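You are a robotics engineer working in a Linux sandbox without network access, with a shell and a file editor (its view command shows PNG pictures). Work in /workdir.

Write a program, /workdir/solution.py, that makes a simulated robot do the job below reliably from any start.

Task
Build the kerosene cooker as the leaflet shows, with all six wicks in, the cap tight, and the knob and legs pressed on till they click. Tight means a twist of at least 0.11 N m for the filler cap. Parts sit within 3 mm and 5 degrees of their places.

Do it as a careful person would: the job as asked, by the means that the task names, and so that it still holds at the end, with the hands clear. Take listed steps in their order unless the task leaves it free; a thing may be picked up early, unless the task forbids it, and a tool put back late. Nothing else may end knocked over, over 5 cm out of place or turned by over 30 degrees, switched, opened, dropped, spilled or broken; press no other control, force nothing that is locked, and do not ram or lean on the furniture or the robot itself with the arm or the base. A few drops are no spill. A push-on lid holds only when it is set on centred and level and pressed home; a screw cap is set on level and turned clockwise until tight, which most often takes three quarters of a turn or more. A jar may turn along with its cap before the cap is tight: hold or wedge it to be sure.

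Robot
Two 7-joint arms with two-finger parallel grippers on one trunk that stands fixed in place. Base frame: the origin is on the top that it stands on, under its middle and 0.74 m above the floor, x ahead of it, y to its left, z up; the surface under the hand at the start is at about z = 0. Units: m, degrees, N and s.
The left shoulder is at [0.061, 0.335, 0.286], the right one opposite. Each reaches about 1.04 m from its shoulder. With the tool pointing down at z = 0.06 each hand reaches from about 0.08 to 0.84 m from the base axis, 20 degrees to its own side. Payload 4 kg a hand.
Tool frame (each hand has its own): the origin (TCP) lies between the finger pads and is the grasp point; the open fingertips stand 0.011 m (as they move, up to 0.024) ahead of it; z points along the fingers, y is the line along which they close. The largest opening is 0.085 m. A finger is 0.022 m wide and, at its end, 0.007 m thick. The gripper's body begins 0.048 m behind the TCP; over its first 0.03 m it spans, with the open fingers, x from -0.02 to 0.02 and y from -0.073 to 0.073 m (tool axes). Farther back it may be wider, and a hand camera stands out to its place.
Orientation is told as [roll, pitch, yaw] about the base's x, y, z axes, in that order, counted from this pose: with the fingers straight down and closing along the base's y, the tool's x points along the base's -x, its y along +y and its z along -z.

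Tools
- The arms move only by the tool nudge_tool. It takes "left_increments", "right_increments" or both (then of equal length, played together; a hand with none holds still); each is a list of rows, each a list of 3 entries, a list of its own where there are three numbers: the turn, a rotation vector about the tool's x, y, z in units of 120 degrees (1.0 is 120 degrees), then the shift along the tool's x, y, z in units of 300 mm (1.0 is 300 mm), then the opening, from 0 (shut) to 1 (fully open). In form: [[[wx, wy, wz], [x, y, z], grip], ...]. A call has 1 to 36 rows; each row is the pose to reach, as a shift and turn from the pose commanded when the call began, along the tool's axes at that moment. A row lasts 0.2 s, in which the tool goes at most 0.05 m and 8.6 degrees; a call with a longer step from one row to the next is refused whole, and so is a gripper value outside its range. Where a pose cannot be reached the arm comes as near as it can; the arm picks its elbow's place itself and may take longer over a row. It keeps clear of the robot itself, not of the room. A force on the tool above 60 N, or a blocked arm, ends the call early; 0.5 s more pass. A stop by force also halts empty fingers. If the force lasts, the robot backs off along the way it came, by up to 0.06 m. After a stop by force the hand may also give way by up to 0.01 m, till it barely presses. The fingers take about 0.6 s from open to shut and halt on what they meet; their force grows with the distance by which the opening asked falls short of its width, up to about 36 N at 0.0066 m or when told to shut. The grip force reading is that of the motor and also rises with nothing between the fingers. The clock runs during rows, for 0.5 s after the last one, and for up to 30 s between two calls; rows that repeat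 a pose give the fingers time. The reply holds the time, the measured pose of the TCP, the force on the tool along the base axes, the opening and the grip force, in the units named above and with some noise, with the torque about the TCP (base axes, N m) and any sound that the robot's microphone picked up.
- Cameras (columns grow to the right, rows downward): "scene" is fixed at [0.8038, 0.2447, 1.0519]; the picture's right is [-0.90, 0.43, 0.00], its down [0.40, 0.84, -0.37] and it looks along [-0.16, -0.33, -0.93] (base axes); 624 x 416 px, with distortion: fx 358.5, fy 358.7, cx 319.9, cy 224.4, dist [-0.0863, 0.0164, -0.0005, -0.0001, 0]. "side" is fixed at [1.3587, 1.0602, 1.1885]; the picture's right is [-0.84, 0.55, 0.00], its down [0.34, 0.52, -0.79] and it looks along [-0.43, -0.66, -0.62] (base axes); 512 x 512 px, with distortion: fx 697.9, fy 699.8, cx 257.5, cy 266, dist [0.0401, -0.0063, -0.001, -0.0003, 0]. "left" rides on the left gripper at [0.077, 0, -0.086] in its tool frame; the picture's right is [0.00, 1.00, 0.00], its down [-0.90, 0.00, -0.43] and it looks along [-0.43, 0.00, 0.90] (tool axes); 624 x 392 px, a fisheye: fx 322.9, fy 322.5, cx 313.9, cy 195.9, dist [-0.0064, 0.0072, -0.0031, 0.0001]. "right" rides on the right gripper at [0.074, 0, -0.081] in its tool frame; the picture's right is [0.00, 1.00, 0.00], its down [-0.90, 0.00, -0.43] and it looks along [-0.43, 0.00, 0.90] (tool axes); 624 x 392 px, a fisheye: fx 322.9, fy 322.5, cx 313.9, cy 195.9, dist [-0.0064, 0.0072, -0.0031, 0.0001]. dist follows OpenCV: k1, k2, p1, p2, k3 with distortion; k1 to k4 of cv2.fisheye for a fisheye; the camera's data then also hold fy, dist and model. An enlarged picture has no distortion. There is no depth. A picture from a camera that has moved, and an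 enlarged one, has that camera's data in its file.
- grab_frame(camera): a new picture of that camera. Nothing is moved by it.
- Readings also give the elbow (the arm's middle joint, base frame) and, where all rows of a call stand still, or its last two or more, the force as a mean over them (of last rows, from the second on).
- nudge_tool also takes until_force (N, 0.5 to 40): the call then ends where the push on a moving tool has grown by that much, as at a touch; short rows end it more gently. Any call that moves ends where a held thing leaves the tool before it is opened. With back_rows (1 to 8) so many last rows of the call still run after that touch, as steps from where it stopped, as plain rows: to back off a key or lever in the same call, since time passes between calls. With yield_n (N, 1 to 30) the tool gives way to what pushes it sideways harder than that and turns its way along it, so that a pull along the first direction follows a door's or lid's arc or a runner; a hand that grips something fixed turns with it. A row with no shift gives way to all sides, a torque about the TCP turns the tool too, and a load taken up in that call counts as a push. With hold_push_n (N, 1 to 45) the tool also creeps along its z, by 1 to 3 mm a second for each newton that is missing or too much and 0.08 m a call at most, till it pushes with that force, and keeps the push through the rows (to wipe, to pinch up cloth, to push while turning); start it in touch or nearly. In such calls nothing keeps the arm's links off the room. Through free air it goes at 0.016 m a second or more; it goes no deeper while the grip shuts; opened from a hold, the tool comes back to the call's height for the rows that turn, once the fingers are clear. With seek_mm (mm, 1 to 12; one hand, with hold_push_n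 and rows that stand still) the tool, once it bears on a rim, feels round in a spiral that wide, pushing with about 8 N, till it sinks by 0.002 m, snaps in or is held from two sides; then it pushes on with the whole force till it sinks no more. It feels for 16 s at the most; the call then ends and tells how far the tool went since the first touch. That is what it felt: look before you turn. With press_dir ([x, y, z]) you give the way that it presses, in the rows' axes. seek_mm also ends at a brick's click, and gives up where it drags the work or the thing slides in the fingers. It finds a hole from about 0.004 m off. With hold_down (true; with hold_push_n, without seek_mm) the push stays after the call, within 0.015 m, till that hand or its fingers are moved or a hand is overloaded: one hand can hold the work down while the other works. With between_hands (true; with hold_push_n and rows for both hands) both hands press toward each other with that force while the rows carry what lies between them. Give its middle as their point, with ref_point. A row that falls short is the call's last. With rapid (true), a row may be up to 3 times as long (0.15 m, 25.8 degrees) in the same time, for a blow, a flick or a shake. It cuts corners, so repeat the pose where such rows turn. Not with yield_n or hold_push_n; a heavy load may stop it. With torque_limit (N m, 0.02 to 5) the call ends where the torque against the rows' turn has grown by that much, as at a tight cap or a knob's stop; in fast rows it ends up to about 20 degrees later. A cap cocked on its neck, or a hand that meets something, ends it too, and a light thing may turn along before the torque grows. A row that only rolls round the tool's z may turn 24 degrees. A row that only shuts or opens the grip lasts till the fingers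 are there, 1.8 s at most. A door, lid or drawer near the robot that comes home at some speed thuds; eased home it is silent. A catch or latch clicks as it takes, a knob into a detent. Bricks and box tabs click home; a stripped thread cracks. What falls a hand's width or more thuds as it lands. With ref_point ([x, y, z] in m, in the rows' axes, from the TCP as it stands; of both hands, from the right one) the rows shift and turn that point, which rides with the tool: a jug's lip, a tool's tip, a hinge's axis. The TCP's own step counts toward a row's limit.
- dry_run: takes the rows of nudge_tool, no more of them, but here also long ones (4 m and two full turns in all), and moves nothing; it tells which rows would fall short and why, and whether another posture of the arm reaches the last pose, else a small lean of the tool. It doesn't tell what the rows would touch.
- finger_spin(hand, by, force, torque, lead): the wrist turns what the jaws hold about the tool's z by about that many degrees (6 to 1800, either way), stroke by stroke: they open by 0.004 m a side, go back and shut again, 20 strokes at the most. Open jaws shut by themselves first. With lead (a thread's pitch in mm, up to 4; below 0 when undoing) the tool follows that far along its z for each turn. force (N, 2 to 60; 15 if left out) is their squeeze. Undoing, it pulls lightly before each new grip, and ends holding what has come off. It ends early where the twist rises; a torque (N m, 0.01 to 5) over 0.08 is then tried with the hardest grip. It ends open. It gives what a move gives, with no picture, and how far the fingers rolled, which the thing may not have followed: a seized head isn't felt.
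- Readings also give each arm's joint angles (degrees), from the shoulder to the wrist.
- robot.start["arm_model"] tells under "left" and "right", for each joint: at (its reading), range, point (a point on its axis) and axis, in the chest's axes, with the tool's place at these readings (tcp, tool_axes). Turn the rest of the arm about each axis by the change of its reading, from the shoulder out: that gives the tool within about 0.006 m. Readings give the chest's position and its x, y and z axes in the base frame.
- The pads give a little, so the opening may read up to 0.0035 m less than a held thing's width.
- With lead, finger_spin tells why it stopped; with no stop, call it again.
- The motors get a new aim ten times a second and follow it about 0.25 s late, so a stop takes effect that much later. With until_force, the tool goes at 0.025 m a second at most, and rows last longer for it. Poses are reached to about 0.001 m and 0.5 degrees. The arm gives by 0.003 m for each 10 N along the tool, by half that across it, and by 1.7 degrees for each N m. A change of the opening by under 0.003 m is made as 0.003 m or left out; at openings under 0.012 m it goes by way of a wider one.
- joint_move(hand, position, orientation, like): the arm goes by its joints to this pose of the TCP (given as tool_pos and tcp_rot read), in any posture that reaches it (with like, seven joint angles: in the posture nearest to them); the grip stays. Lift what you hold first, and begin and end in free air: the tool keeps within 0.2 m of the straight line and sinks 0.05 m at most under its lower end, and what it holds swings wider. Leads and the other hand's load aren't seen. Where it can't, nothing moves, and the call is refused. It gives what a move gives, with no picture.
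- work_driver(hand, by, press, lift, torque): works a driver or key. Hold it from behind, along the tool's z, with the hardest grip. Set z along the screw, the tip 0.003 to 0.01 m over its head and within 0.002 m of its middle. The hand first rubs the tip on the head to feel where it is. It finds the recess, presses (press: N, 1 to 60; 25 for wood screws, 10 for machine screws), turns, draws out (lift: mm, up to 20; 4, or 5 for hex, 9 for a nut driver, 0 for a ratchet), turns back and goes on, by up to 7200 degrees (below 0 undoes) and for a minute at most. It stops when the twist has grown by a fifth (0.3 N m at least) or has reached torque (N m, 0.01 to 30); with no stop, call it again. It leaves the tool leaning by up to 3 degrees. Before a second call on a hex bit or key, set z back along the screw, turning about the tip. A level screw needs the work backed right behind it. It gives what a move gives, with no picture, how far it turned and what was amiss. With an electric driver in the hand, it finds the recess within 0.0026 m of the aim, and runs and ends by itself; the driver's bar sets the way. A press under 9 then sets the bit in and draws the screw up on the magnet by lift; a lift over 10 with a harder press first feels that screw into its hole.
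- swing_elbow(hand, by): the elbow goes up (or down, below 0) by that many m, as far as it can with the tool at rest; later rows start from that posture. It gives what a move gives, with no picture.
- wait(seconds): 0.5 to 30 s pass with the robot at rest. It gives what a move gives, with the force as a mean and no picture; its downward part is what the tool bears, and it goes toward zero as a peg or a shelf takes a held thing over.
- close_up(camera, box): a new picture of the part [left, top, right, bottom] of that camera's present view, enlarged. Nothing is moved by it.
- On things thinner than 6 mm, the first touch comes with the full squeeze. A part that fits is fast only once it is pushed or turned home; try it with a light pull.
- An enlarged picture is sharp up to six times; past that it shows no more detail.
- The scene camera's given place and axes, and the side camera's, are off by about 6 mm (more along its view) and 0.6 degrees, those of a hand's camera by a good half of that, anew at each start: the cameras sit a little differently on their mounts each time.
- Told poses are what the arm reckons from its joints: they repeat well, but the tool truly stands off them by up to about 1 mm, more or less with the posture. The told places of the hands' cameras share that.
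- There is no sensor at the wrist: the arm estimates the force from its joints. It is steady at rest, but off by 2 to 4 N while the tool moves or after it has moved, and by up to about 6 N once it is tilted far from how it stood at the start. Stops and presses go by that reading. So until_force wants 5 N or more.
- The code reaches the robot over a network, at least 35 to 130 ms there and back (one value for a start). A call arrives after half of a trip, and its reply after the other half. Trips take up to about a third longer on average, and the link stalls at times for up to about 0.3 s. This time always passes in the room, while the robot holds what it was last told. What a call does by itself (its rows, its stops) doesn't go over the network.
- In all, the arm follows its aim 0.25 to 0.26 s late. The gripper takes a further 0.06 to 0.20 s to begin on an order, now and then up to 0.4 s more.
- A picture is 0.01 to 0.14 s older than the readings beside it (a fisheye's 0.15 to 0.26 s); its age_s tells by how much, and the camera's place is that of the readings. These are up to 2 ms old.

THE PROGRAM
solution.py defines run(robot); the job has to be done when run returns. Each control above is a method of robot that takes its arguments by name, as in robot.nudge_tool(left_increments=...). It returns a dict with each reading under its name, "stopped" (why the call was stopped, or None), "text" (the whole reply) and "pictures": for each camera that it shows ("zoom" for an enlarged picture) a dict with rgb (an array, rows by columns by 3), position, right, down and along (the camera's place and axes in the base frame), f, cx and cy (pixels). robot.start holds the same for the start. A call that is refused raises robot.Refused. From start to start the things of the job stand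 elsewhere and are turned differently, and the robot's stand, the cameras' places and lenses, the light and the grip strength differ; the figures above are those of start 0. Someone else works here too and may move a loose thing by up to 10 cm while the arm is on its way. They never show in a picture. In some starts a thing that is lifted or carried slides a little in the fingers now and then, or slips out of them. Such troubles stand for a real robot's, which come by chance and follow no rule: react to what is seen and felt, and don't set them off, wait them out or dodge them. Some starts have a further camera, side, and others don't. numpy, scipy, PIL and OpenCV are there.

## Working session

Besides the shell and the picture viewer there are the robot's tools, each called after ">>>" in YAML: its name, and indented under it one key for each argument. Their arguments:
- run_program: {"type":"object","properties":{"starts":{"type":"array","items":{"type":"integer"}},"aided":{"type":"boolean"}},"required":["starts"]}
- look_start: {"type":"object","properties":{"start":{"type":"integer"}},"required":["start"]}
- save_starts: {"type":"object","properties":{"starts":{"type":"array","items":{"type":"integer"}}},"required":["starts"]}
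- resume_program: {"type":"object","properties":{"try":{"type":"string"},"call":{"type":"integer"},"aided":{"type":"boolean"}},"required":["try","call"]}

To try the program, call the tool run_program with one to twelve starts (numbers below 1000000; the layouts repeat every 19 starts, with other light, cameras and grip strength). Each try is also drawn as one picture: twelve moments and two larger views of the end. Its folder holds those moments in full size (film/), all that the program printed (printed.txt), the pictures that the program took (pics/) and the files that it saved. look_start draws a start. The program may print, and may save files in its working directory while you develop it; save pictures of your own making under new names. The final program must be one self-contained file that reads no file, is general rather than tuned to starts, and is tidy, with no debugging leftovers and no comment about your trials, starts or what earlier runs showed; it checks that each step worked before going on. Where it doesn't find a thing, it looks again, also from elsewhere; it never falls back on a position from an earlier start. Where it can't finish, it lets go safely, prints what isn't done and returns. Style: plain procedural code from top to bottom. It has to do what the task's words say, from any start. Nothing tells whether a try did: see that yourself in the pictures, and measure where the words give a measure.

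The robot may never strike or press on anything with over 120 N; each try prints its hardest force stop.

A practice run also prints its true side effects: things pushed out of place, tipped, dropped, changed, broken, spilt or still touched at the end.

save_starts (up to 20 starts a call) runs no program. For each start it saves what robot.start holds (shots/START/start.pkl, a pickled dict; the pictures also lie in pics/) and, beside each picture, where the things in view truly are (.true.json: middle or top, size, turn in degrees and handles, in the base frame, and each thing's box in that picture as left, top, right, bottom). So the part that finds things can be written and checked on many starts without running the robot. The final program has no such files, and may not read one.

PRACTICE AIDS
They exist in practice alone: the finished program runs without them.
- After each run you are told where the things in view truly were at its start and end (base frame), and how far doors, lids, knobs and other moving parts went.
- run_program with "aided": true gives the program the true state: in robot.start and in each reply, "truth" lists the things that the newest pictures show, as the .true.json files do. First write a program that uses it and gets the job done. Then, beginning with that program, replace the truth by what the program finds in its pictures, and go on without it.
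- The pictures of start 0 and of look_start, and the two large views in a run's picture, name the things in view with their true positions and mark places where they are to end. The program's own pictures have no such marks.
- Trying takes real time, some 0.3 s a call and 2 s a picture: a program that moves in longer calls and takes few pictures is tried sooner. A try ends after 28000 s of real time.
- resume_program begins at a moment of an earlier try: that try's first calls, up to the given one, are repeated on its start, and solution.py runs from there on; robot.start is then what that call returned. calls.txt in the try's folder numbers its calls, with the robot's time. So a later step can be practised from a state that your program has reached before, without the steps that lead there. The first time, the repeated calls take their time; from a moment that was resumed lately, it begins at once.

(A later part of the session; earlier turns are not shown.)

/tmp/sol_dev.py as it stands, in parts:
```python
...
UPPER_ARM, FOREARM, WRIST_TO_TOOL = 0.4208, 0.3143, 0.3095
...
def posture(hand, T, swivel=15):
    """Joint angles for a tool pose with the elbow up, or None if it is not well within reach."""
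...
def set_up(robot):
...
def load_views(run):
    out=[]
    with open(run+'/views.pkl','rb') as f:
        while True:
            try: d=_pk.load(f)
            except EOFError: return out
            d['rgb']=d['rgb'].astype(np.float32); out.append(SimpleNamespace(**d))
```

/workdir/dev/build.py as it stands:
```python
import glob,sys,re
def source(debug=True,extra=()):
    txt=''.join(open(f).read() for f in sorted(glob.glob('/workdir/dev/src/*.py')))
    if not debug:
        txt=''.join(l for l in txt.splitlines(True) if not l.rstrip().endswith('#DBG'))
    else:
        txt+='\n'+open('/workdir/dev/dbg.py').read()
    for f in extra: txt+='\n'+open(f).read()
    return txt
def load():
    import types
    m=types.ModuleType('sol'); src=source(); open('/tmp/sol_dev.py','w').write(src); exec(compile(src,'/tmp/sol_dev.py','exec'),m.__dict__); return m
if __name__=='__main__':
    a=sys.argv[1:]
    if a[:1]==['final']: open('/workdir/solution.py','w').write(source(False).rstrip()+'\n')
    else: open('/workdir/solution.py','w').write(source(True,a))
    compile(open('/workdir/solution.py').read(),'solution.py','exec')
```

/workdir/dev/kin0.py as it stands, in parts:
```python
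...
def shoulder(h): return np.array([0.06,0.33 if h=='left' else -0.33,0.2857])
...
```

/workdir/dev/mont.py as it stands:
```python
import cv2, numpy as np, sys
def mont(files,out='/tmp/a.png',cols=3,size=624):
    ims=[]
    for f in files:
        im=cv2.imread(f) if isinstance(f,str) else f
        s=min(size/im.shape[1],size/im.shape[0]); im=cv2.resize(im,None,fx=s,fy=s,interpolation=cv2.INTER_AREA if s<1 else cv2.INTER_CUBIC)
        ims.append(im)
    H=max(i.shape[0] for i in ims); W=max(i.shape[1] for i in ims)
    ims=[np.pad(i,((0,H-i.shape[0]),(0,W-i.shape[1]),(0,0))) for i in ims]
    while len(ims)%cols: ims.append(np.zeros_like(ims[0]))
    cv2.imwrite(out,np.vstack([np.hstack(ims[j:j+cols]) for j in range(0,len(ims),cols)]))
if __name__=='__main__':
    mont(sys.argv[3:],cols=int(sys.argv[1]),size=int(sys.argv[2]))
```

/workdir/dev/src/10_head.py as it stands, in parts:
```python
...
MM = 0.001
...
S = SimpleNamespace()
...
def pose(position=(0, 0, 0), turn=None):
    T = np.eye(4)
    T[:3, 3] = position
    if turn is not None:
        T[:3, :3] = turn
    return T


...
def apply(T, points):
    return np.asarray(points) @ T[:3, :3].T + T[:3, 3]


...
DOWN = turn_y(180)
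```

View /workdir/runs/011_start12/film.png

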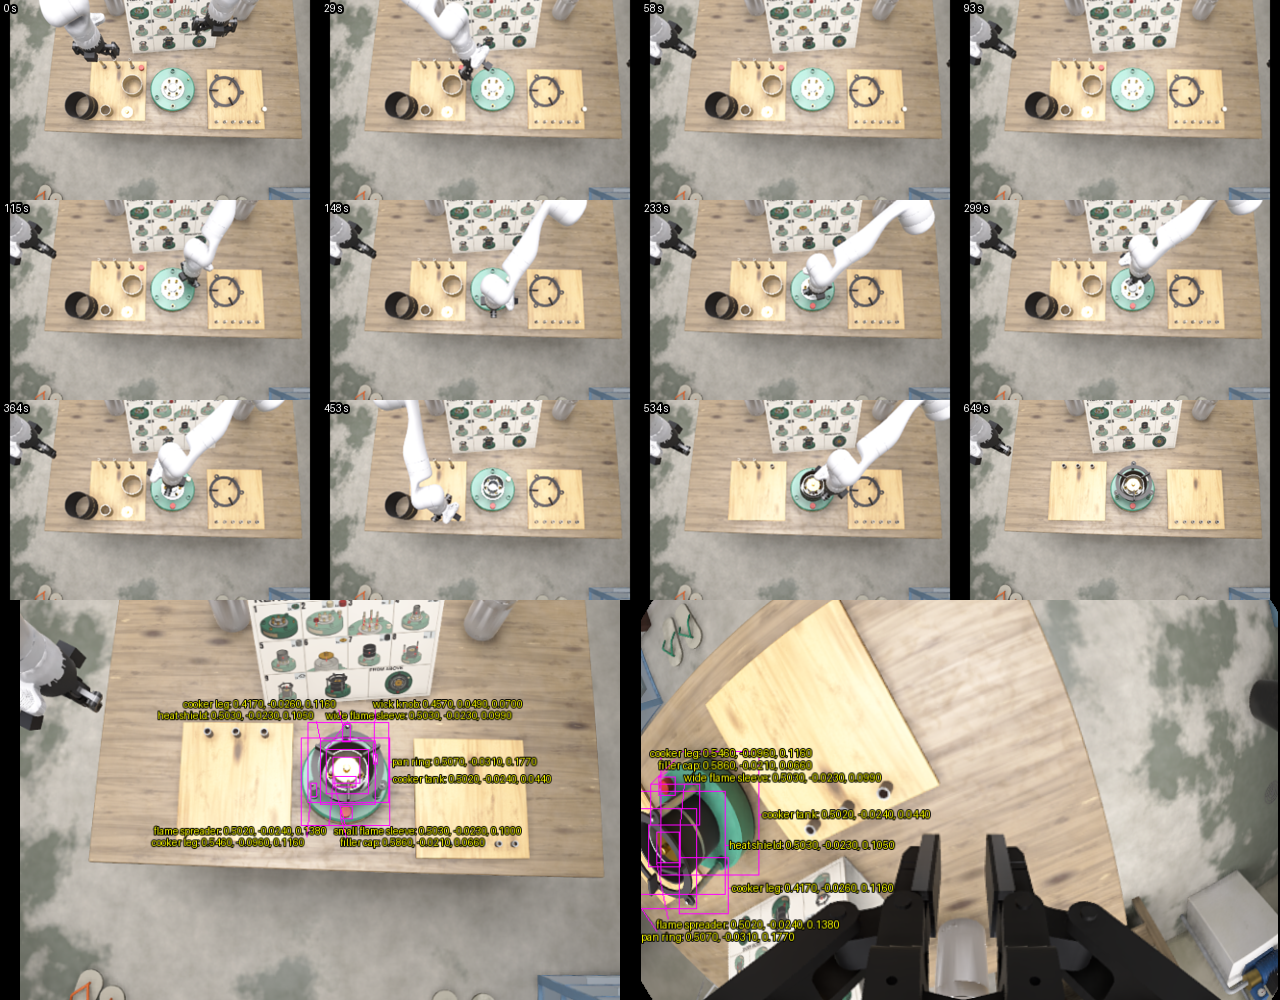

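```bash
cd /workdir; cut -c1-170 runs/011_start0/notes.txt | tail -12; tail -8 runs/011_start0/trace.txt | cut -c1-330; echo; cut -c1-170 runs/011_start2/notes.txt | tail -42
```

```text
[26 t74 r107 v9] tank [0.74] [614.2 -56.7 0.4] tilt 0.1 hd 3 yaw 159.4
[28 t77 r112 v10] tank [0.74] [609.2 -54.5 1.2] tilt 0.3 hd 78 yaw 159.3
[28 t77 r112 v10] calibration left [ 2.87  4.07  1.62  0.2   0.05 -0.48 -2.37  3.38 -0.2   0.57] [[0.18, -0.16, -0.48, -0.05, 0.1, 0.06], [-0.09, -0.15, 0.12, 0.0, 0.07, 
[32 t83 r123 v12] wick 0.588 0.558 [114.3 -0.2 9.2] tilt 0.0 hd 44 yaw -0.2
[32 t83 r125 v12] ring 0.603 [488.8 227.7 9.1] tilt 0.0 hd -115 yaw 83.8
[32 t83 r129 v12] knob 0.857 [593.5 340.9 9.0] tilt 0.0 hd -139 yaw -0.0
[32 t83 r130 v12] take knob left lean -15 True cost 1.504
[34 t93 r140 v13] bore knob 1 0.003
[34 t93 r140 v13] look knob 0.657 [594.9 340.4 9.6] tilt 0.2 hd 76 yaw -0.0 [ 1.4 -0.5  0.6]
[37 t98 r147 v13] gripped 22.7 35.6 [ 0.1 -0.8  0.2]
[42 t108 r170 v13] stopped: the arm cannot bring the knob to its place
[43 t116 r184 v13] end 0
36 t96.1 nudge_tool left n7 {'until_force': 10} p[593.4 344.6  38.2] rot[-0.5, -15.4, -75.1] F[1.9, -1.3, 2.6] M[0.48, 0.38, -0.03] w36.5 g0 j7 -62 sw -17 []
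37 t97.8 nudge_tool left n4 {} p[593.7 344.8  38.4] rot[-0.5, -15.4, -75.1] F[2.7, -1.3, 2.0] M[0.36, 0.52, -0.18] w22.7 g36 j7 -62 sw -17 []
38 t99.2 nudge_tool left n4 {} p[593.3 344.3  68.8] rot[-0.5, -15.3, -75.1] F[0.5, -1.1, 1.0] M[0.35, 0.28, -0.08] w22.7 g35 j7 -65 sw -17 []
39 t104.4 nudge_tool left n23 {} p[ 629.  -139.3  126.9] rot[8.8, -10.3, -154.5] F[0.2, -1.0, 2.5] M[0.37, 0.04, 0.01] w22.7 g36 j7 -62 sw -29 ['left hand out of reach, approached as far as the arm can: row 21 (row 21: joint 4 at its end (1 is at the shoulder); short by 0.005 m and 7.0 degrees)']
40 t105.4 nudge_tool left n4 {} p[ 628.5 -138.4  126.1] rot[8.7, -10.3, -154.5] F[0.6, -1.7, 2.0] M[0.4, 0.09, 0.0] w22.7 g36 j7 -61 sw -29 ['left hand out of reach, approached as far as the arm can: row 1 (row 1: joint 4 at its end (1 is at the shoulder); short by 0.003 m and 3.0 degrees)']
41 t107.4 nudge_tool left n6 {} p[ 626.7 -139.6  122.7] rot[8.4, -10.4, -155.0] F[0.0, -1.5, 3.1] M[0.43, 0.02, -0.04] w22.7 g36 j7 -62 sw -32 ['left hand out of reach, approached as far as the arm can: row 4 (row 4: joint 4 at its end (1 is at the shoulder); short by 0.003 m and 7.0 degrees)']
42 t108.2 nudge_tool left n4 {} p[ 626.2 -138.4  122.4] rot[8.3, -10.6, -155.0] F[-0.4, -1.3, 2.0] M[0.41, -0.04, 0.05] w22.7 g36 j7 -61 sw -32 ['left hand out of reach, approached as far as the arm can: row 1 (row 1: joint 4 at its end (1 is at the shoulder); short by 0.002 m and 3.0 degrees)']
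43 t115.9 nudge_tool left n33 {} p[440.9 507.7 344.7] rot[-0.2, 0.1, -154.7] F[-0.1, -3.1, 2.0] M[0.52, 0.05, -0.08] w22.7 g35 j7 14 sw -18 []

[42 t113 r174 v14] lowered [0.5 0.9 1.2] False [2.5, -0.5, 5.5] 
[44 t116 r177 v14] again: the knob has been set down for a new grip
[44 t116 r177 v14] take knob left lean 0 True cost 0.827
[48 t128 r190 v15] bore knob 1 0.011
[48 t128 r190 v15] look knob 0.651 [432.8 367.8 9.6] tilt 0.1 hd 69 yaw 74.8 [0.3 1.7 0.6]
[51 t133 r195 v15] gripped 22.9 30.0 [-0.1 -0.1  0.2]
[54 t138 r206 v16] tank 0.728 [505.7 -2.8 0.5] tilt 0.0 hd -57 yaw 2.2 [-0.3 -0.9  0.4]
[55 t138 r208 v17] load 0.702 [ 0.4 -0.  -0.6] 0.013 loose 0.701 [ 0.5 -0.  -0.7] 0.022
[57 t142 r214 v17] lowered [ 0.   0.  11.6] True [0.7, 0.5, 1.5] 
[59 t144 r219 v18] tank 0.711 [506.1 -2.7 0.4] tilt 0.0 hd -128 yaw 2.5 [ 0.4  0.1 -0.1]
[60 t144 r221 v19] load 0.71 [ 0.1 -0.  -0. ] 0.931 loose 0.71 [ 0.1 -0.  -0. ] 0.962
[62 t148 r227 v19] lowered [-0.2  0.2 11.6] True [1.4, -0.3, 0.8] 
[64 t149 r231 v20] tank 0.726 [505.8 -2.8 0.5] tilt 0.0 hd -90 yaw 2.3 [-0.3 -0.1  0.1]
[65 t149 r233 v21] load 0.701 [ 0. -0.  0.] 0.123 loose 0.701 [ 0. -0. -0.] 0.128
[67 t154 r241 v21] lowered [ 0.4 -0.7  2.8] False [-0.1, -0.3, 8.9] 
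[68 t157 r246 v21] press [-0.3  0.  -0.8] False [-4.5, 0.0, 19.7] snap
[71 t161 r252 v22] seat knob 0.662 [-0.4  0.2  2.5] 0.41
[71 t161 r252 v22] take cap left lean 0 True cost 1.882
[73 t166 r259 v23] bore cap 1 0.078
[73 t166 r259 v23] look cap 0.706 [402.6 -261.7 6.3] tilt 29.2 hd 176 yaw 179.3 [-0.5 -0.5  1.5]
[76 t171 r266 v23] gripped 26.0 29.8 [ 0.6  0.  -0.1]
[79 t177 r278 v24] tank 0.671 [505.3 -2.4 0.3] tilt 0.0 hd -129 yaw 1.4 [-0.5  0.3 -0.3]
[80 t177 r280 v25] load 0.704 [ 0.9 -0.2  0.4] 0.878 loose 0.697 [ 0.9 -0.2  0.4] 0.941
[82 t182 r288 v25] lowered [ 0.2 -0.3  9.4] True [0.3, 0.4, -0.1] 
[84 t183 r293 v26] tank 0.648 [504.8 -2.9 -0.0] tilt 0.0 hd -65 yaw 1.5 [-0.4 -0.5 -0.3]
[85 t183 r295 v27] load 0.738 [ 0.1 -0.  -0. ] 0.155 loose 0.745 [ 0.1 -0.  -0.1] 0.113
[87 t187 r302 v27] lowered [-0.3 -0.2  9.8] True [1.0, -0.6, 2.6] 
[89 t188 r307 v28] tank 0.642 [505.1 -2.5 -0.1] tilt 0.0 hd -59 yaw 1.5 [ 0.3  0.4 -0.1]
[90 t188 r309 v29] load 0.738 [-0. -0.  0.] 0.009 loose 0.739 [-0. -0.  0.] 0.029
[92 t193 r316 v29] lowered [ 0.7 -0.7  9.9] True [1.0, -0.1, 0.9] 
[94 t194 r321 v30] tank 0.669 [505.2 -2.4 -0.2] tilt 0.0 hd -56 yaw 1.6 [ 0.   0.1 -0.1]
[95 t194 r323 v31] load 0.734 [ 0.  0. -0.] 0.124 loose 0.743 [ 0.1  0.  -0.1] 0.158
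[97 t198 r331 v31] lowered [ 0.  -0.  10.1] True [0.2, 0.0, 1.7] 
[99 t200 r336 v32] tank 0.638 [505.0 -2.6 -0.2] tilt 0.0 hd -39 yaw 1.5 [-0.2 -0.2  0. ]
[100 t200 r338 v33] load 0.735 [ 0. -0.  0.] 0.222 loose 0.736 [ 0. -0.  0.] 0.235
[102 t204 r345 v33] lowered [-0.5  0.3  9.9] True [1.7, -0.3, 1.0] 
[104 t205 r349 v34] tank 0.705 [505.1 -2.4 -0.3] tilt 0.0 hd -58 yaw 1.6 [ 0.1  0.2 -0.1]
[105 t205 r350 v35] load 0.74 [-0.1  0.  -0. ] 0.518 loose 0.739 [-0.1  0.   0. ] 0.59
[107 t210 r357 v35] lowered [-0.6  0.2  9.8] True [0.6, -1.0, 1.0] 
[109 t211 r361 v36] tank 0.651 [505.0 -2.5 -0.2] tilt 0.0 hd -53 yaw 1.5 [-0.  -0.1  0.1]
[109 t211 r361 v36] stopped: the cap does not go into its place
[110 t218 r373 v36] end 1
```

```bash
cd /workdir; cut -c1-150 runs/011_start3/notes.txt | tail -n +7 | grep -v calibration
```

```text
[17 t40 r51 v6] leg 0.492 0.573 [118.4 -0.4 9.1] tilt 0.0 hd 46 yaw -0.1
[17 t40 r51 v6] shield 0.851 [546.0 -415.8 8.9] tilt 0.1 hd -30 yaw 0.0
[17 t40 r51 v6] wide sleeve 0.731 [551.5 -267.6 9.0] tilt 0.1 hd -53 yaw -0.1
[17 t40 r57 v6] small sleeve 0.741 [660.1 -416.6 9.0] tilt 0.0 hd -12 yaw -0.0
[17 t40 r59 v6] spreader 0.717 [700.9 -331.3 9.0] tilt 0.1 hd 14 yaw 0.0
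[17 t40 r65 v6] cap 0.913 [700.1 -262.2 9.0] tilt 0.0 hd -16 yaw -0.1
[20 t60 r84 v7] tank [0.74] [526.3 -81.0 -1.2] tilt 0.3 hd 22 yaw 2.4
[22 t64 r89 v8] tank [0.72] [528.3 -81.1 -0.8] tilt 0.4 hd 58 yaw 2.2
[24 t68 r95 v9] tank [0.72] [528.7 -78.8 -1.8] tilt 0.3 hd 80 yaw 2.4
[26 t72 r100 v10] tank [0.74] [527.8 -77.1 -1.7] tilt 0.3 hd 132 yaw 2.3
[30 t78 r110 v12] wick 0.551 0.53 [-114.1 -0.1 9.1] tilt 0.0 hd -140 yaw -0.1
[30 t78 r112 v12] ring 0.587 [573.4 199.6 9.0] tilt 0.0 hd 170 yaw 23.4
[30 t78 r115 v12] knob 0.818 [668.5 366.9 9.0] tilt 0.0 hd -144 yaw -0.1
[30 t78 r115 v12] take knob left lean 0 True cost 0.886
[32 t86 r125 v13] bore knob 1 0.004
[32 t86 r125 v13] look knob 0.682 [669.9 366.4 9.5] tilt 0.1 hd 125 yaw -0.1 [ 1.4 -0.5  0.4]
[35 t92 r131 v13] gripped 22.9 24.7 [-0.1 -0.4  0.1]
[38 t99 r147 v14] tank 0.741 [527.4 -78.6 0.3] tilt 0.0 hd 126 yaw 2.3 [0.1 0.3 0.2]
[39 t99 r149 v15] load 0.758 [ 0.8  0.2 -0.5] 0.311 loose 0.711 [ 1.2  0.3 -1.4] 0.17
[41 t104 r157 v15] lowered [ 0.8 -1.2  2.5] False [-0.9, 1.6, 6.2] 
[42 t107 r162 v15] press [ 1.3 -1.7  0.8] False [-3.5, 3.5, 16.6] 
[47 t118 r178 v15] push [ 0.3 -0.2  1.4] True [-0.2, 0.8, 1.4] snap
[50 t120 r183 v16] seat knob 0.65 [ 0.5 -0.8  2.2] 0.47
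[50 t120 r183 v16] take cap right lean 0 True cost 0.746
[53 t130 r193 v17] bore cap 1 0.008
[53 t130 r193 v17] look cap 0.727 [700.1 -263.2 9.0] tilt 0.1 hd -117 yaw -0.1 [-0.1 -0.9  0. ]
[56 t135 r198 v17] gripped 25.5 24.7 [0.3 0.7 0.3]
[59 t139 r208 v18] tank 0.7 [527.7 -78.0 -0.3] tilt 0.0 hd -104 yaw 2.5 [ 0.3  0.5 -0.5]
[60 t139 r210 v19] load 0.75 [ 0.4  0.  -0.2] 0.188 loose 0.753 [ 0.4  0.1 -0.3] 0.224
[62 t144 r216 v19] lowered [0.8 1.3 6. ] True [-1.0, 0.0, 0.2] 
[64 t146 r221 v20] tank 0.699 [528.0 -77.8 0.1] tilt 0.0 hd -84 yaw 2.5 [0.3 0.3 0.4]
[65 t146 r224 v21] load 0.418 [-1.3 -0.   0.2] 1.425 loose 0.726 [-2.1  0.1 -0.6] 13.915
[67 t151 r232 v21] lowered [-0.8  0.2  8.4] True [0.0, 0.0, 0.6] 
[69 t153 r237 v22] tank 0.769 [527.9 -77.7 -0.1] tilt 0.0 hd -175 yaw 2.4 [-0.1  0.1 -0.3]
[70 t153 r239 v23] load 0.687 [-0.   0.1 -0.1] 0.238 loose 0.384 [ 4.4 -0.1 -8.9] 15.47
[72 t157 r246 v23] lowered [1.4 0.1 9.5] True [0.2, 1.2, 0.4] 
[74 t159 r250 v24] tank 0.77 [527.8 -77.8 -0.3] tilt 0.0 hd -63 yaw 2.5 [-0.1 -0.2 -0.1]
[75 t159 r252 v25] load 0.699 [-0.1  0.  -0.1] 1.066 loose 0.38 [ 4.2 -0.  -8.6] 15.457
[77 t164 r261 v25] lowered [0.8 0.1 3.7] False [-2.0, -0.5, 9.5] 
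[78 t181 r285 v25] spin the twist at the wrist rose to the torque asked for 64.0  [ 0.1 -0.4  2.2]
[80 t182 r290 v26] seat cap 0.792 [-0.4 -0.5  3. ] 0.728
[80 t182 r290 v26] again: the cap does not sit right
[80 t182 r290 v26] take cap right lean 0 True cost 0.335
[82 t185 r295 v27] bore cap 1 0.004
[82 t185 r295 v27] look cap 0.747 [612.0 -74.8 60.4] tilt 0.6 hd -129 yaw 2.5 [-0.2 -0.2  0.1]
[85 t190 r302 v27] gripped 25.9 25.1 [ 0.5  0.4 -0.1]
[90 t200 r324 v28] tank 0.135 [529.1 -78.6 -0.2] tilt 0.0 hd -60 yaw 2.7 [ 1.3 -0.8  0.1]
[92 t202 r333 v29] find tank 0.682 [571.0 -91.1 -0.1] tilt 0.0 hd -57 yaw -17.2
[93 t208 r338 v29] dropped cap [652.0 -116.4 83.0] tilt 0.3 hd -16 yaw -167.1
[93 t208 r338 v29] again: the cap is not where it was
[97 t214 r350 v31] find cap 0.674 [653.1 -116.6 55.1] tilt 0.0 hd -47 yaw -0.1
[101 t224 r364 v33] examine cap 0.443 0.276 [652.3 -115.4 55.6] tilt 0.2 hd 12 yaw -0.1
[101 t224 r364 v33] bore cap 1 0.16
[101 t224 r364 v33] take cap right lean 0 True cost 0.96
[103 t229 r370 v34] second look cap 0.441 0.606 [649.6 -114.0 55.1] tilt 0.2 hd 28 yaw -0.2
[103 t229 r370 v34] again: the cap is not where it was
[107 t235 r382 v36] find cap 0.663 [651.9 -114.2 55.2] tilt 0.0 hd 51 yaw -0.1
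[111 t245 r395 v38] examine cap 0.402 0.269 [652.3 -114.8 55.3] tilt 0.2 hd -35 yaw 0.1
[111 t245 r395 v38] bore cap 1 0.158
[111 t245 r395 v38] take cap right lean 0 True cost 1.043
[113 t249 r402 v39] second look cap 0.439 0.608 [650.2 -113.9 55.1] tilt 0.1 hd 168 yaw -0.1
[113 t249 r403 v39] again: the cap is not where it was
[117 t255 r415 v41] find cap 0.685 [652.3 -114.4 55.3] tilt 0.0 hd -3 yaw 0.0
[121 t266 r429 v43] examine cap 0.473 0.309 [654.2 -117.1 55.3] tilt 0.3 hd -103 yaw -0.0
[121 t266 r429 v43] bore cap 1 0.192
[121 t266 r430 v43] take cap right lean 0 True cost 1.053
[123 t270 r437 v44] second look cap 0.18 0.561 [649.6 -112.5 55.1] tilt 0.2 hd -20 yaw -0.0
[123 t270 r437 v44] again: the cap is not where it was
[127 t276 r448 v46] find cap 0.674 [653.2 -116.5 55.2] tilt 0.1 hd -45 yaw -0.1
[131 t285 r462 v48] examine cap 0.446 0.266 [652.1 -115.0 55.7] tilt 0.2 hd 19 yaw -0.0
[131 t285 r462 v48] bore cap 1 0.163
[131 t285 r462 v48] take cap right lean 0 True cost 0.925
[133 t290 r468 v49] second look cap 0.436 0.595 [650.1 -114.1 55.1] tilt 0.1 hd 170 yaw -0.1
[133 t290 r468 v49] again: the cap is not where it was
[137 t296 r480 v51] find cap 0.678 [651.8 -114.5 55.2] tilt 0.0 hd 50 yaw -0.0
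[141 t306 r494 v53] examine cap 0.41 0.23 [653.3 -115.3 55.4] tilt 0.2 hd 67 yaw 0.0
[141 t306 r494 v53] bore cap 1 0.162
[141 t306 r495 v53] take cap right lean 0 True cost 1.013
[143 t310 r501 v54] second look cap 0.424 0.587 [650.3 -113.9 55.1] tilt 0.2 hd 87 yaw -0.1
[143 t310 r501 v54] again: the cap is not where it was
[147 t315 r513 v56] find cap 0.673 [653.5 -116.6 55.1] tilt 0.0 hd -64 yaw -0.1
[151 t325 r528 v58] examine cap 0.443 0.268 [652.1 -115.0 55.4] tilt 0.3 hd 21 yaw -0.0
[151 t325 r528 v58] bore cap 1 0.16
[151 t325 r528 v58] take cap right lean 0 True cost 1.009
[153 t329 r534 v59] second look cap 0.443 0.58 [650.4 -113.0 55.1] tilt 0.1 hd -113 yaw -0.0
[153 t329 r534 v59] again: the cap is not where it was
[157 t335 r545 v61] find cap 0.674 [652.0 -114.6 55.3] tilt 0.0 hd 47 yaw -0.0
[161 t345 r557 v63] examine cap 0.464 0.28 [652.5 -114.6 55.3] tilt 0.3 hd 20 yaw -0.0
[161 t345 r557 v63] bore cap 1 0.158
[161 t345 r557 v63] take cap right lean 0 True cost 1.042
[163 t349 r562 v64] second look cap 0.401 0.59 [650.8 -113.3 55.2] tilt 0.2 hd 161 yaw -0.2
[163 t349 r562 v64] again: the cap is not where it was
[167 t354 r572 v66] find cap 0.652 [653.6 -116.3 55.1] tilt 0.0 hd -87 yaw -0.1
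[171 t364 r586 v68] examine cap 0.487 0.349 [653.3 -116.7 55.9] tilt 0.4 hd -82 yaw -0.5
[171 t364 r586 v68] bore cap 1 0.186
[171 t364 r586 v68] take cap right lean 0 True cost 0.877
[173 t369 r592 v69] second look cap 0.445 0.616 [650.1 -113.7 55.1] tilt 0.2 hd 40 yaw -0.3
[173 t369 r593 v69] bore cap 1 0.005
[173 t369 r593 v69] look cap 0.452 [650.1 -113.8 55.3] tilt 0.5 hd 37 yaw -0.5 [-3.2  2.9 -0.6]
[176 t374 r599 v69] gripped 25.5 24.6 [ 0.2 -0.   0.5]
[179 t382 r617 v70] tank 0.162 [573.3 -90.9 -0.2] tilt 0.0 hd -57 yaw -16.8 [ 2.3  0.1 -0.2]
[181 t384 r625 v71] find tank 0.709 [604.9 -107.6 -0.3] tilt 0.0 hd 84 yaw -25.9
[182 t389 r634 v71] dropped cap [681.3 -145.0 83.4] tilt 0.1 hd -90 yaw 124.1
[182 t389 r634 v71] again: the cap is not where it was
[182 t389 r634 v71] stopped: the cap could not be fitted
[183 t394 r640 v71] end 1
```

```bash
cd /workdir/dev; cat show.py; cat > t14.py <<'E'
import build,sys; M=build.load(); globals().update(M.__dict__)
V=load_views('/workdir/runs/'+sys.argv[1])
for i in map(int,sys.argv[2:]):
    v=V[i]
    for t in v.truth:
        if any(k in t['name'] for k in('tank','cap','knob')): print(i,{k:t[k] for k in t if k not in('box','size')})
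E
python3 t14.py 011_start2 24 25 27 2>&1 | cut -c1-250; python3 show.py 011_start2 3 520 24n 25n 27r 16n 17n 19r
```

```text
import build,sys; globals().update(build.load().__dict__)
from mont import mont
# show.py RUN COLS SIZE v1 v2 ... : overlays the state noted at the NEXT view (suffix r = raw)
V=load_views('/workdir/runs/'+sys.argv[1]); ims=[]
for a in sys.argv[4:]:
    i=int(a.rstrip('rn')); v=V[i]; n=V[min(i+1,len(V)-1)] if a.endswith('n') else v
    S.mount_error=v.mount_error; S.held={}
    items=[] if a.endswith('r') else [kT for k,kT in n.things.items() if k not in [h['name'] for h in v.held.values()]]+[(h['kind'],v.tool@n.held.get(k,h)['pose']) for k,h in v.held.items() if k==v.camera]
    im=overlay(v,items); cv2.putText(im,a,(5,20),0,.7,(0,0,255),2); ims.append(im)
mont(ims,cols=int(sys.argv[2]),size=int(sys.argv[3]))
24 {'name': 'cooker tank', 'centre': [0.506, -0.003, 0.044], 'yaw': 93.0, 'tilt': 0, 'foot_top_z': [0.0, 0.087]}
24 {'name': 'filler cap', 'centre': [0.59, 0.002, 0.092], 'yaw': -88.0, 'tilt': 1, 'foot_top_z': [0.084, 0.101]}
24 {'name': 'wick knob', 'centre': [0.46, 0.069, 0.07], 'yaw': 148.0, 'tilt': 0, 'foot_top_z': [0.061, 0.079]}
25 {'name': 'cooker tank', 'centre': [0.506, -0.003, 0.044], 'yaw': 93.0, 'tilt': 0, 'foot_top_z': [0.0, 0.087]}
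25 {'name': 'filler cap', 'centre': [0.59, 0.002, 0.093], 'yaw': -88.0, 'tilt': 1, 'foot_top_z': [0.084, 0.101]}
25 {'name': 'wick knob', 'centre': [0.46, 0.069, 0.07], 'yaw': 148.0, 'tilt': 0, 'foot_top_z': [0.061, 0.079]}
27 {'name': 'cooker tank', 'centre': [0.506, -0.003, 0.044], 'yaw': 93.0, 'tilt': 0, 'foot_top_z': [0.0, 0.087]}
27 {'name': 'filler cap', 'centre': [0.591, 0.0, 0.092], 'yaw': -89.0, 'tilt': 1, 'foot_top_z': [0.084, 0.101]}
27 {'name': 'wick knob', 'centre': [0.46, 0.069, 0.07], 'yaw': 148.0, 'tilt': 0, 'foot_top_z': [0.061, 0.079]}
```

View /tmp/a.png

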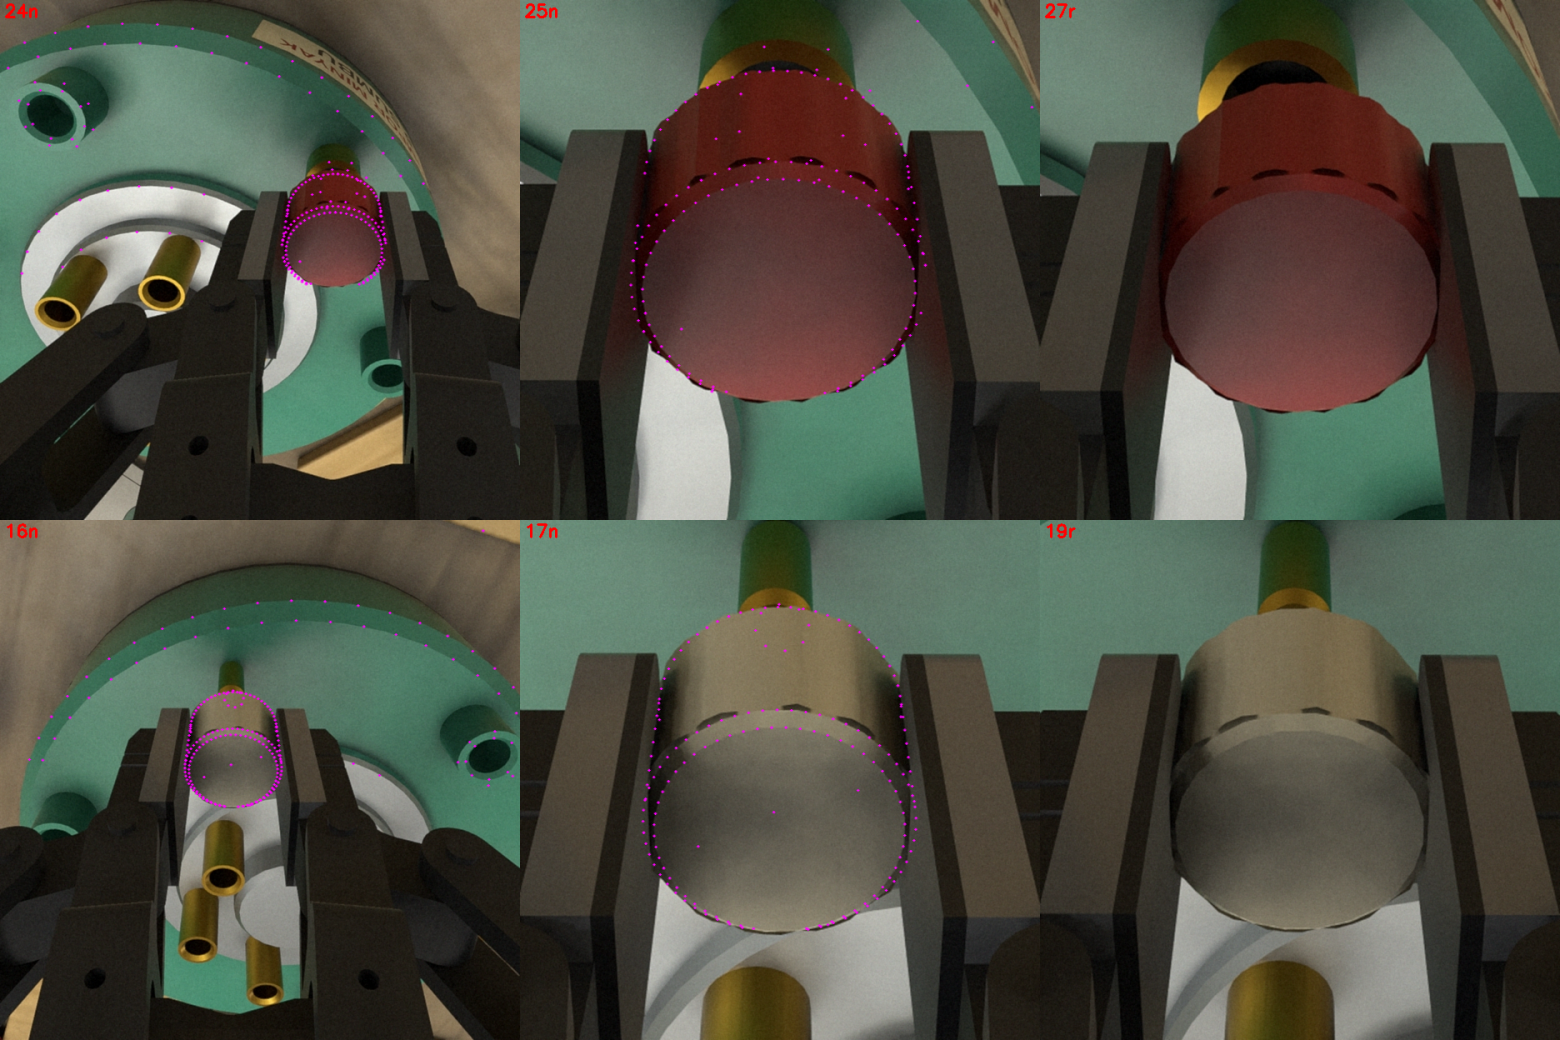

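```bash
cd /workdir/dev; cat > t15.py <<'E'
import build,sys,pickle; M=build.load(); globals().update(M.__dict__)
st=pickle.load(open('/workdir/shots/0/start.pkl','rb'))
R=SimpleNamespace(start=st); set_up(R)
print(st['arm_model']['left']['range'])
for p,r in (([629,-139.3,126.9],[8.8,-10.3,-154.5]),([626.2,-138.4,122.4],[8.3,-10.6,-155.0])):
    T=pose(np.array(p)*MM,Rotation.from_euler('xyz',r,degrees=True).as_matrix())@DOWN
    w=apply(T,(0,0,-WRIST_TO_TOOL)); print(np.linalg.norm(w-S.shoulder['left']), posture('left',T,-29))
E
python3 t15.py; head -5 ../runs/011_start0/calls.txt | cut -c1-300; sed -n '39p' ../runs/011_start0/calls.txt | cut -c1-300; grep -h "^8[0-7] " ../runs/011_start2/trace.txt | cut -c1-260;  grep -h "^\(6[0-9]\|7[0-9]\) " ../runs/011_start3/trace.txt | cut -c1-420
```

```text
[[-175.0, 175.0], [-126.0, 126.0], [-175.0, 175.0], [2.0, 145.0], [-175.0, 175.0], [-117.0, 117.0], [-175.0, 175.0]]
0.7349762426535112 None
0.7350572358480743 None
1 5.8 s nudge_tool
2 8.0 s nudge_tool
3 13.5 s nudge_tool
4 15.6 s nudge_tool
5 15.7 s close_up
39 104.4 s nudge_tool
81 t178.8 nudge_tool left n2 {} p[589.1  -0.6 102.1] rot[1.1, -0.6, -132.2] F[0.6, 0.4, 0.6] M[-0.25, 0.0, -0.06] w26.0 g30 j7 -88 sw 15 []
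82 t181.5 nudge_tool left n12 {'until_force': 11} p[589.9  -0.8  93.5] rot[1.1, -0.1, -132.1] F[0.3, 0.4, -0.1] M[-0.02, -0.03, 0.06] w26.0 g30 j7 -89 sw 14 ["stopped in row 11 (left hand): the force on the tool changed by as much as was asked; the commanded p
83 t182.9 nudge_tool left n4 {} p[590.4  -0.4 110.8] rot[0.7, -0.6, -132.6] F[0.8, -0.6, -1.7] M[0.05, 0.04, 0.04] w25.7 g30 j7 -88 sw 14 []
86 t184.5 nudge_tool left n2 {} p[589.2  -0.4 101.4] rot[1.3, -0.1, -132.1] F[0.8, -0.7, 0.1] M[0.13, 0.06, 0.06] w25.7 g30 j7 -89 sw 14 []
87 t187.1 nudge_tool left n12 {'until_force': 11} p[589.1  -0.9  93.6] rot[1.2, -0.6, -132.1] F[1.0, -0.6, 2.6] M[0.11, 0.09, 0.0] w25.7 g30 j7 -88 sw 14 ["stopped in row 10 (left hand): the force on the tool changed by as much as was asked; the commanded pose
61 t141.1 nudge_tool right n2 {} p[612.9 -74.3 101.1] rot[0.4, -0.5, -132.7] F[0.3, 0.6, -1.0] M[0.06, 0.0, 0.03] w25.5 g25 j7 13 sw 14 []
62 t144.2 nudge_tool right n12 {'until_force': 11} p[613.7 -72.7  89.7] rot[-0.1, -0.3, -132.7] F[-1.0, 0.0, 0.2] M[0.02, -0.04, 0.06] w25.5 g25 j7 13 sw 14 ["stopped in row 12 (right hand): the force on the tool changed by as much as was asked; the commanded pose now lies on the row's line, as far along as the tool got"]
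63 t145.7 nudge_tool right n4 {} p[613.3 -73.2 110.9] rot[-0.1, -0.2, -132.7] F[0.7, 0.4, -1.3] M[0.19, 0.12, -0.06] w25.5 g25 j7 14 sw 14 []
66 t148.5 nudge_tool right n4 {} p[610.6 -77.6 100.8] rot[-0.5, 13.4, -132.5] F[0.4, 1.1, -1.0] M[-0.07, 0.31, 0.01] w25.5 g25 j7 16 sw 15 []
67 t151.2 nudge_tool right n12 {'until_force': 11} p[609.8 -76.9  91.7] rot[-1.0, 13.6, -132.6] F[0.0, 0.0, 0.6] M[-0.15, 0.21, -0.04] w25.5 g25 j7 16 sw 15 ["stopped in row 10 (right hand): the force on the tool changed by as much as was asked; the commanded pose now lies on the row's line, as far along as the tool got"]
68 t152.7 nudge_tool right n4 {} p[611.4 -77.1 110. ] rot[-1.0, 13.6, -132.6] F[-0.5, 2.0, -1.5] M[-0.47, 0.04, -0.15] w25.5 g25 j7 16 sw 15 []
71 t154.5 nudge_tool right n2 {} p[610.8 -75.9  99.9] rot[-1.0, 13.6, -132.6] F[-0.2, 1.2, 0.4] M[-0.19, 0.12, 0.02] w25.5 g25 j7 16 sw 15 []
72 t157.3 nudge_tool right n12 {'until_force': 11} p[612.8 -76.1  92.4] rot[-1.2, 14.3, -132.6] F[0.2, 1.2, 0.4] M[-0.18, 0.19, 0.01] w25.5 g25 j7 17 sw 16 ["stopped in row 11 (right hand): the force on the tool changed by as much as was asked; the commanded pose now lies on the row's line, as far along as the tool got"]
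73 t158.7 nudge_tool right n4 {} p[611.1 -75.6 109.8] rot[-1.0, 13.7, -133.1] F[0.9, 1.5, -2.0] M[-0.13, 0.29, -0.31] w25.5 g25 j7 16 sw 15 []
76 t160.6 nudge_tool right n2 {} p[608.9 -78.2  99.7] rot[-1.1, 14.6, -132.7] F[0.7, 1.6, 0.0] M[-0.15, 0.28, -0.12] w25.5 g25 j7 16 sw 15 []
77 t163.6 nudge_tool right n12 {'until_force': 11} p[609.7 -78.3  86.3] rot[-0.7, 15.0, -132.6] F[-2.0, -0.5, 9.5] M[-0.28, 0.33, 0.0] w25.5 g25 j7 16 sw 15 []
78 t180.7 finger_spin right n0 {'hand': 'right', 'by': 1080, 'torque': 0.18, 'lead': 2.0} p[610.3 -77.9  84.8] rot[-2.0, 14.7, -136.4] F[0.1, 0.7, -0.4] M[-0.07, 0.06, -0.18] w38.9 g0 j7 14 sw 14 ['fingers rolled: 64.0', 'strokes: 2', 'stopped: the twist at the wrist rose to the torque asked for']
79 t182.5 nudge_tool right n6 {} p[610.1 -77.7 140.2] rot[-2.0, 14.7, -136.4] F[1.0, 0.9, -1.8] M[-0.02, 0.12, -0.15] w38.9 g0 j7 15 sw 14 []
```

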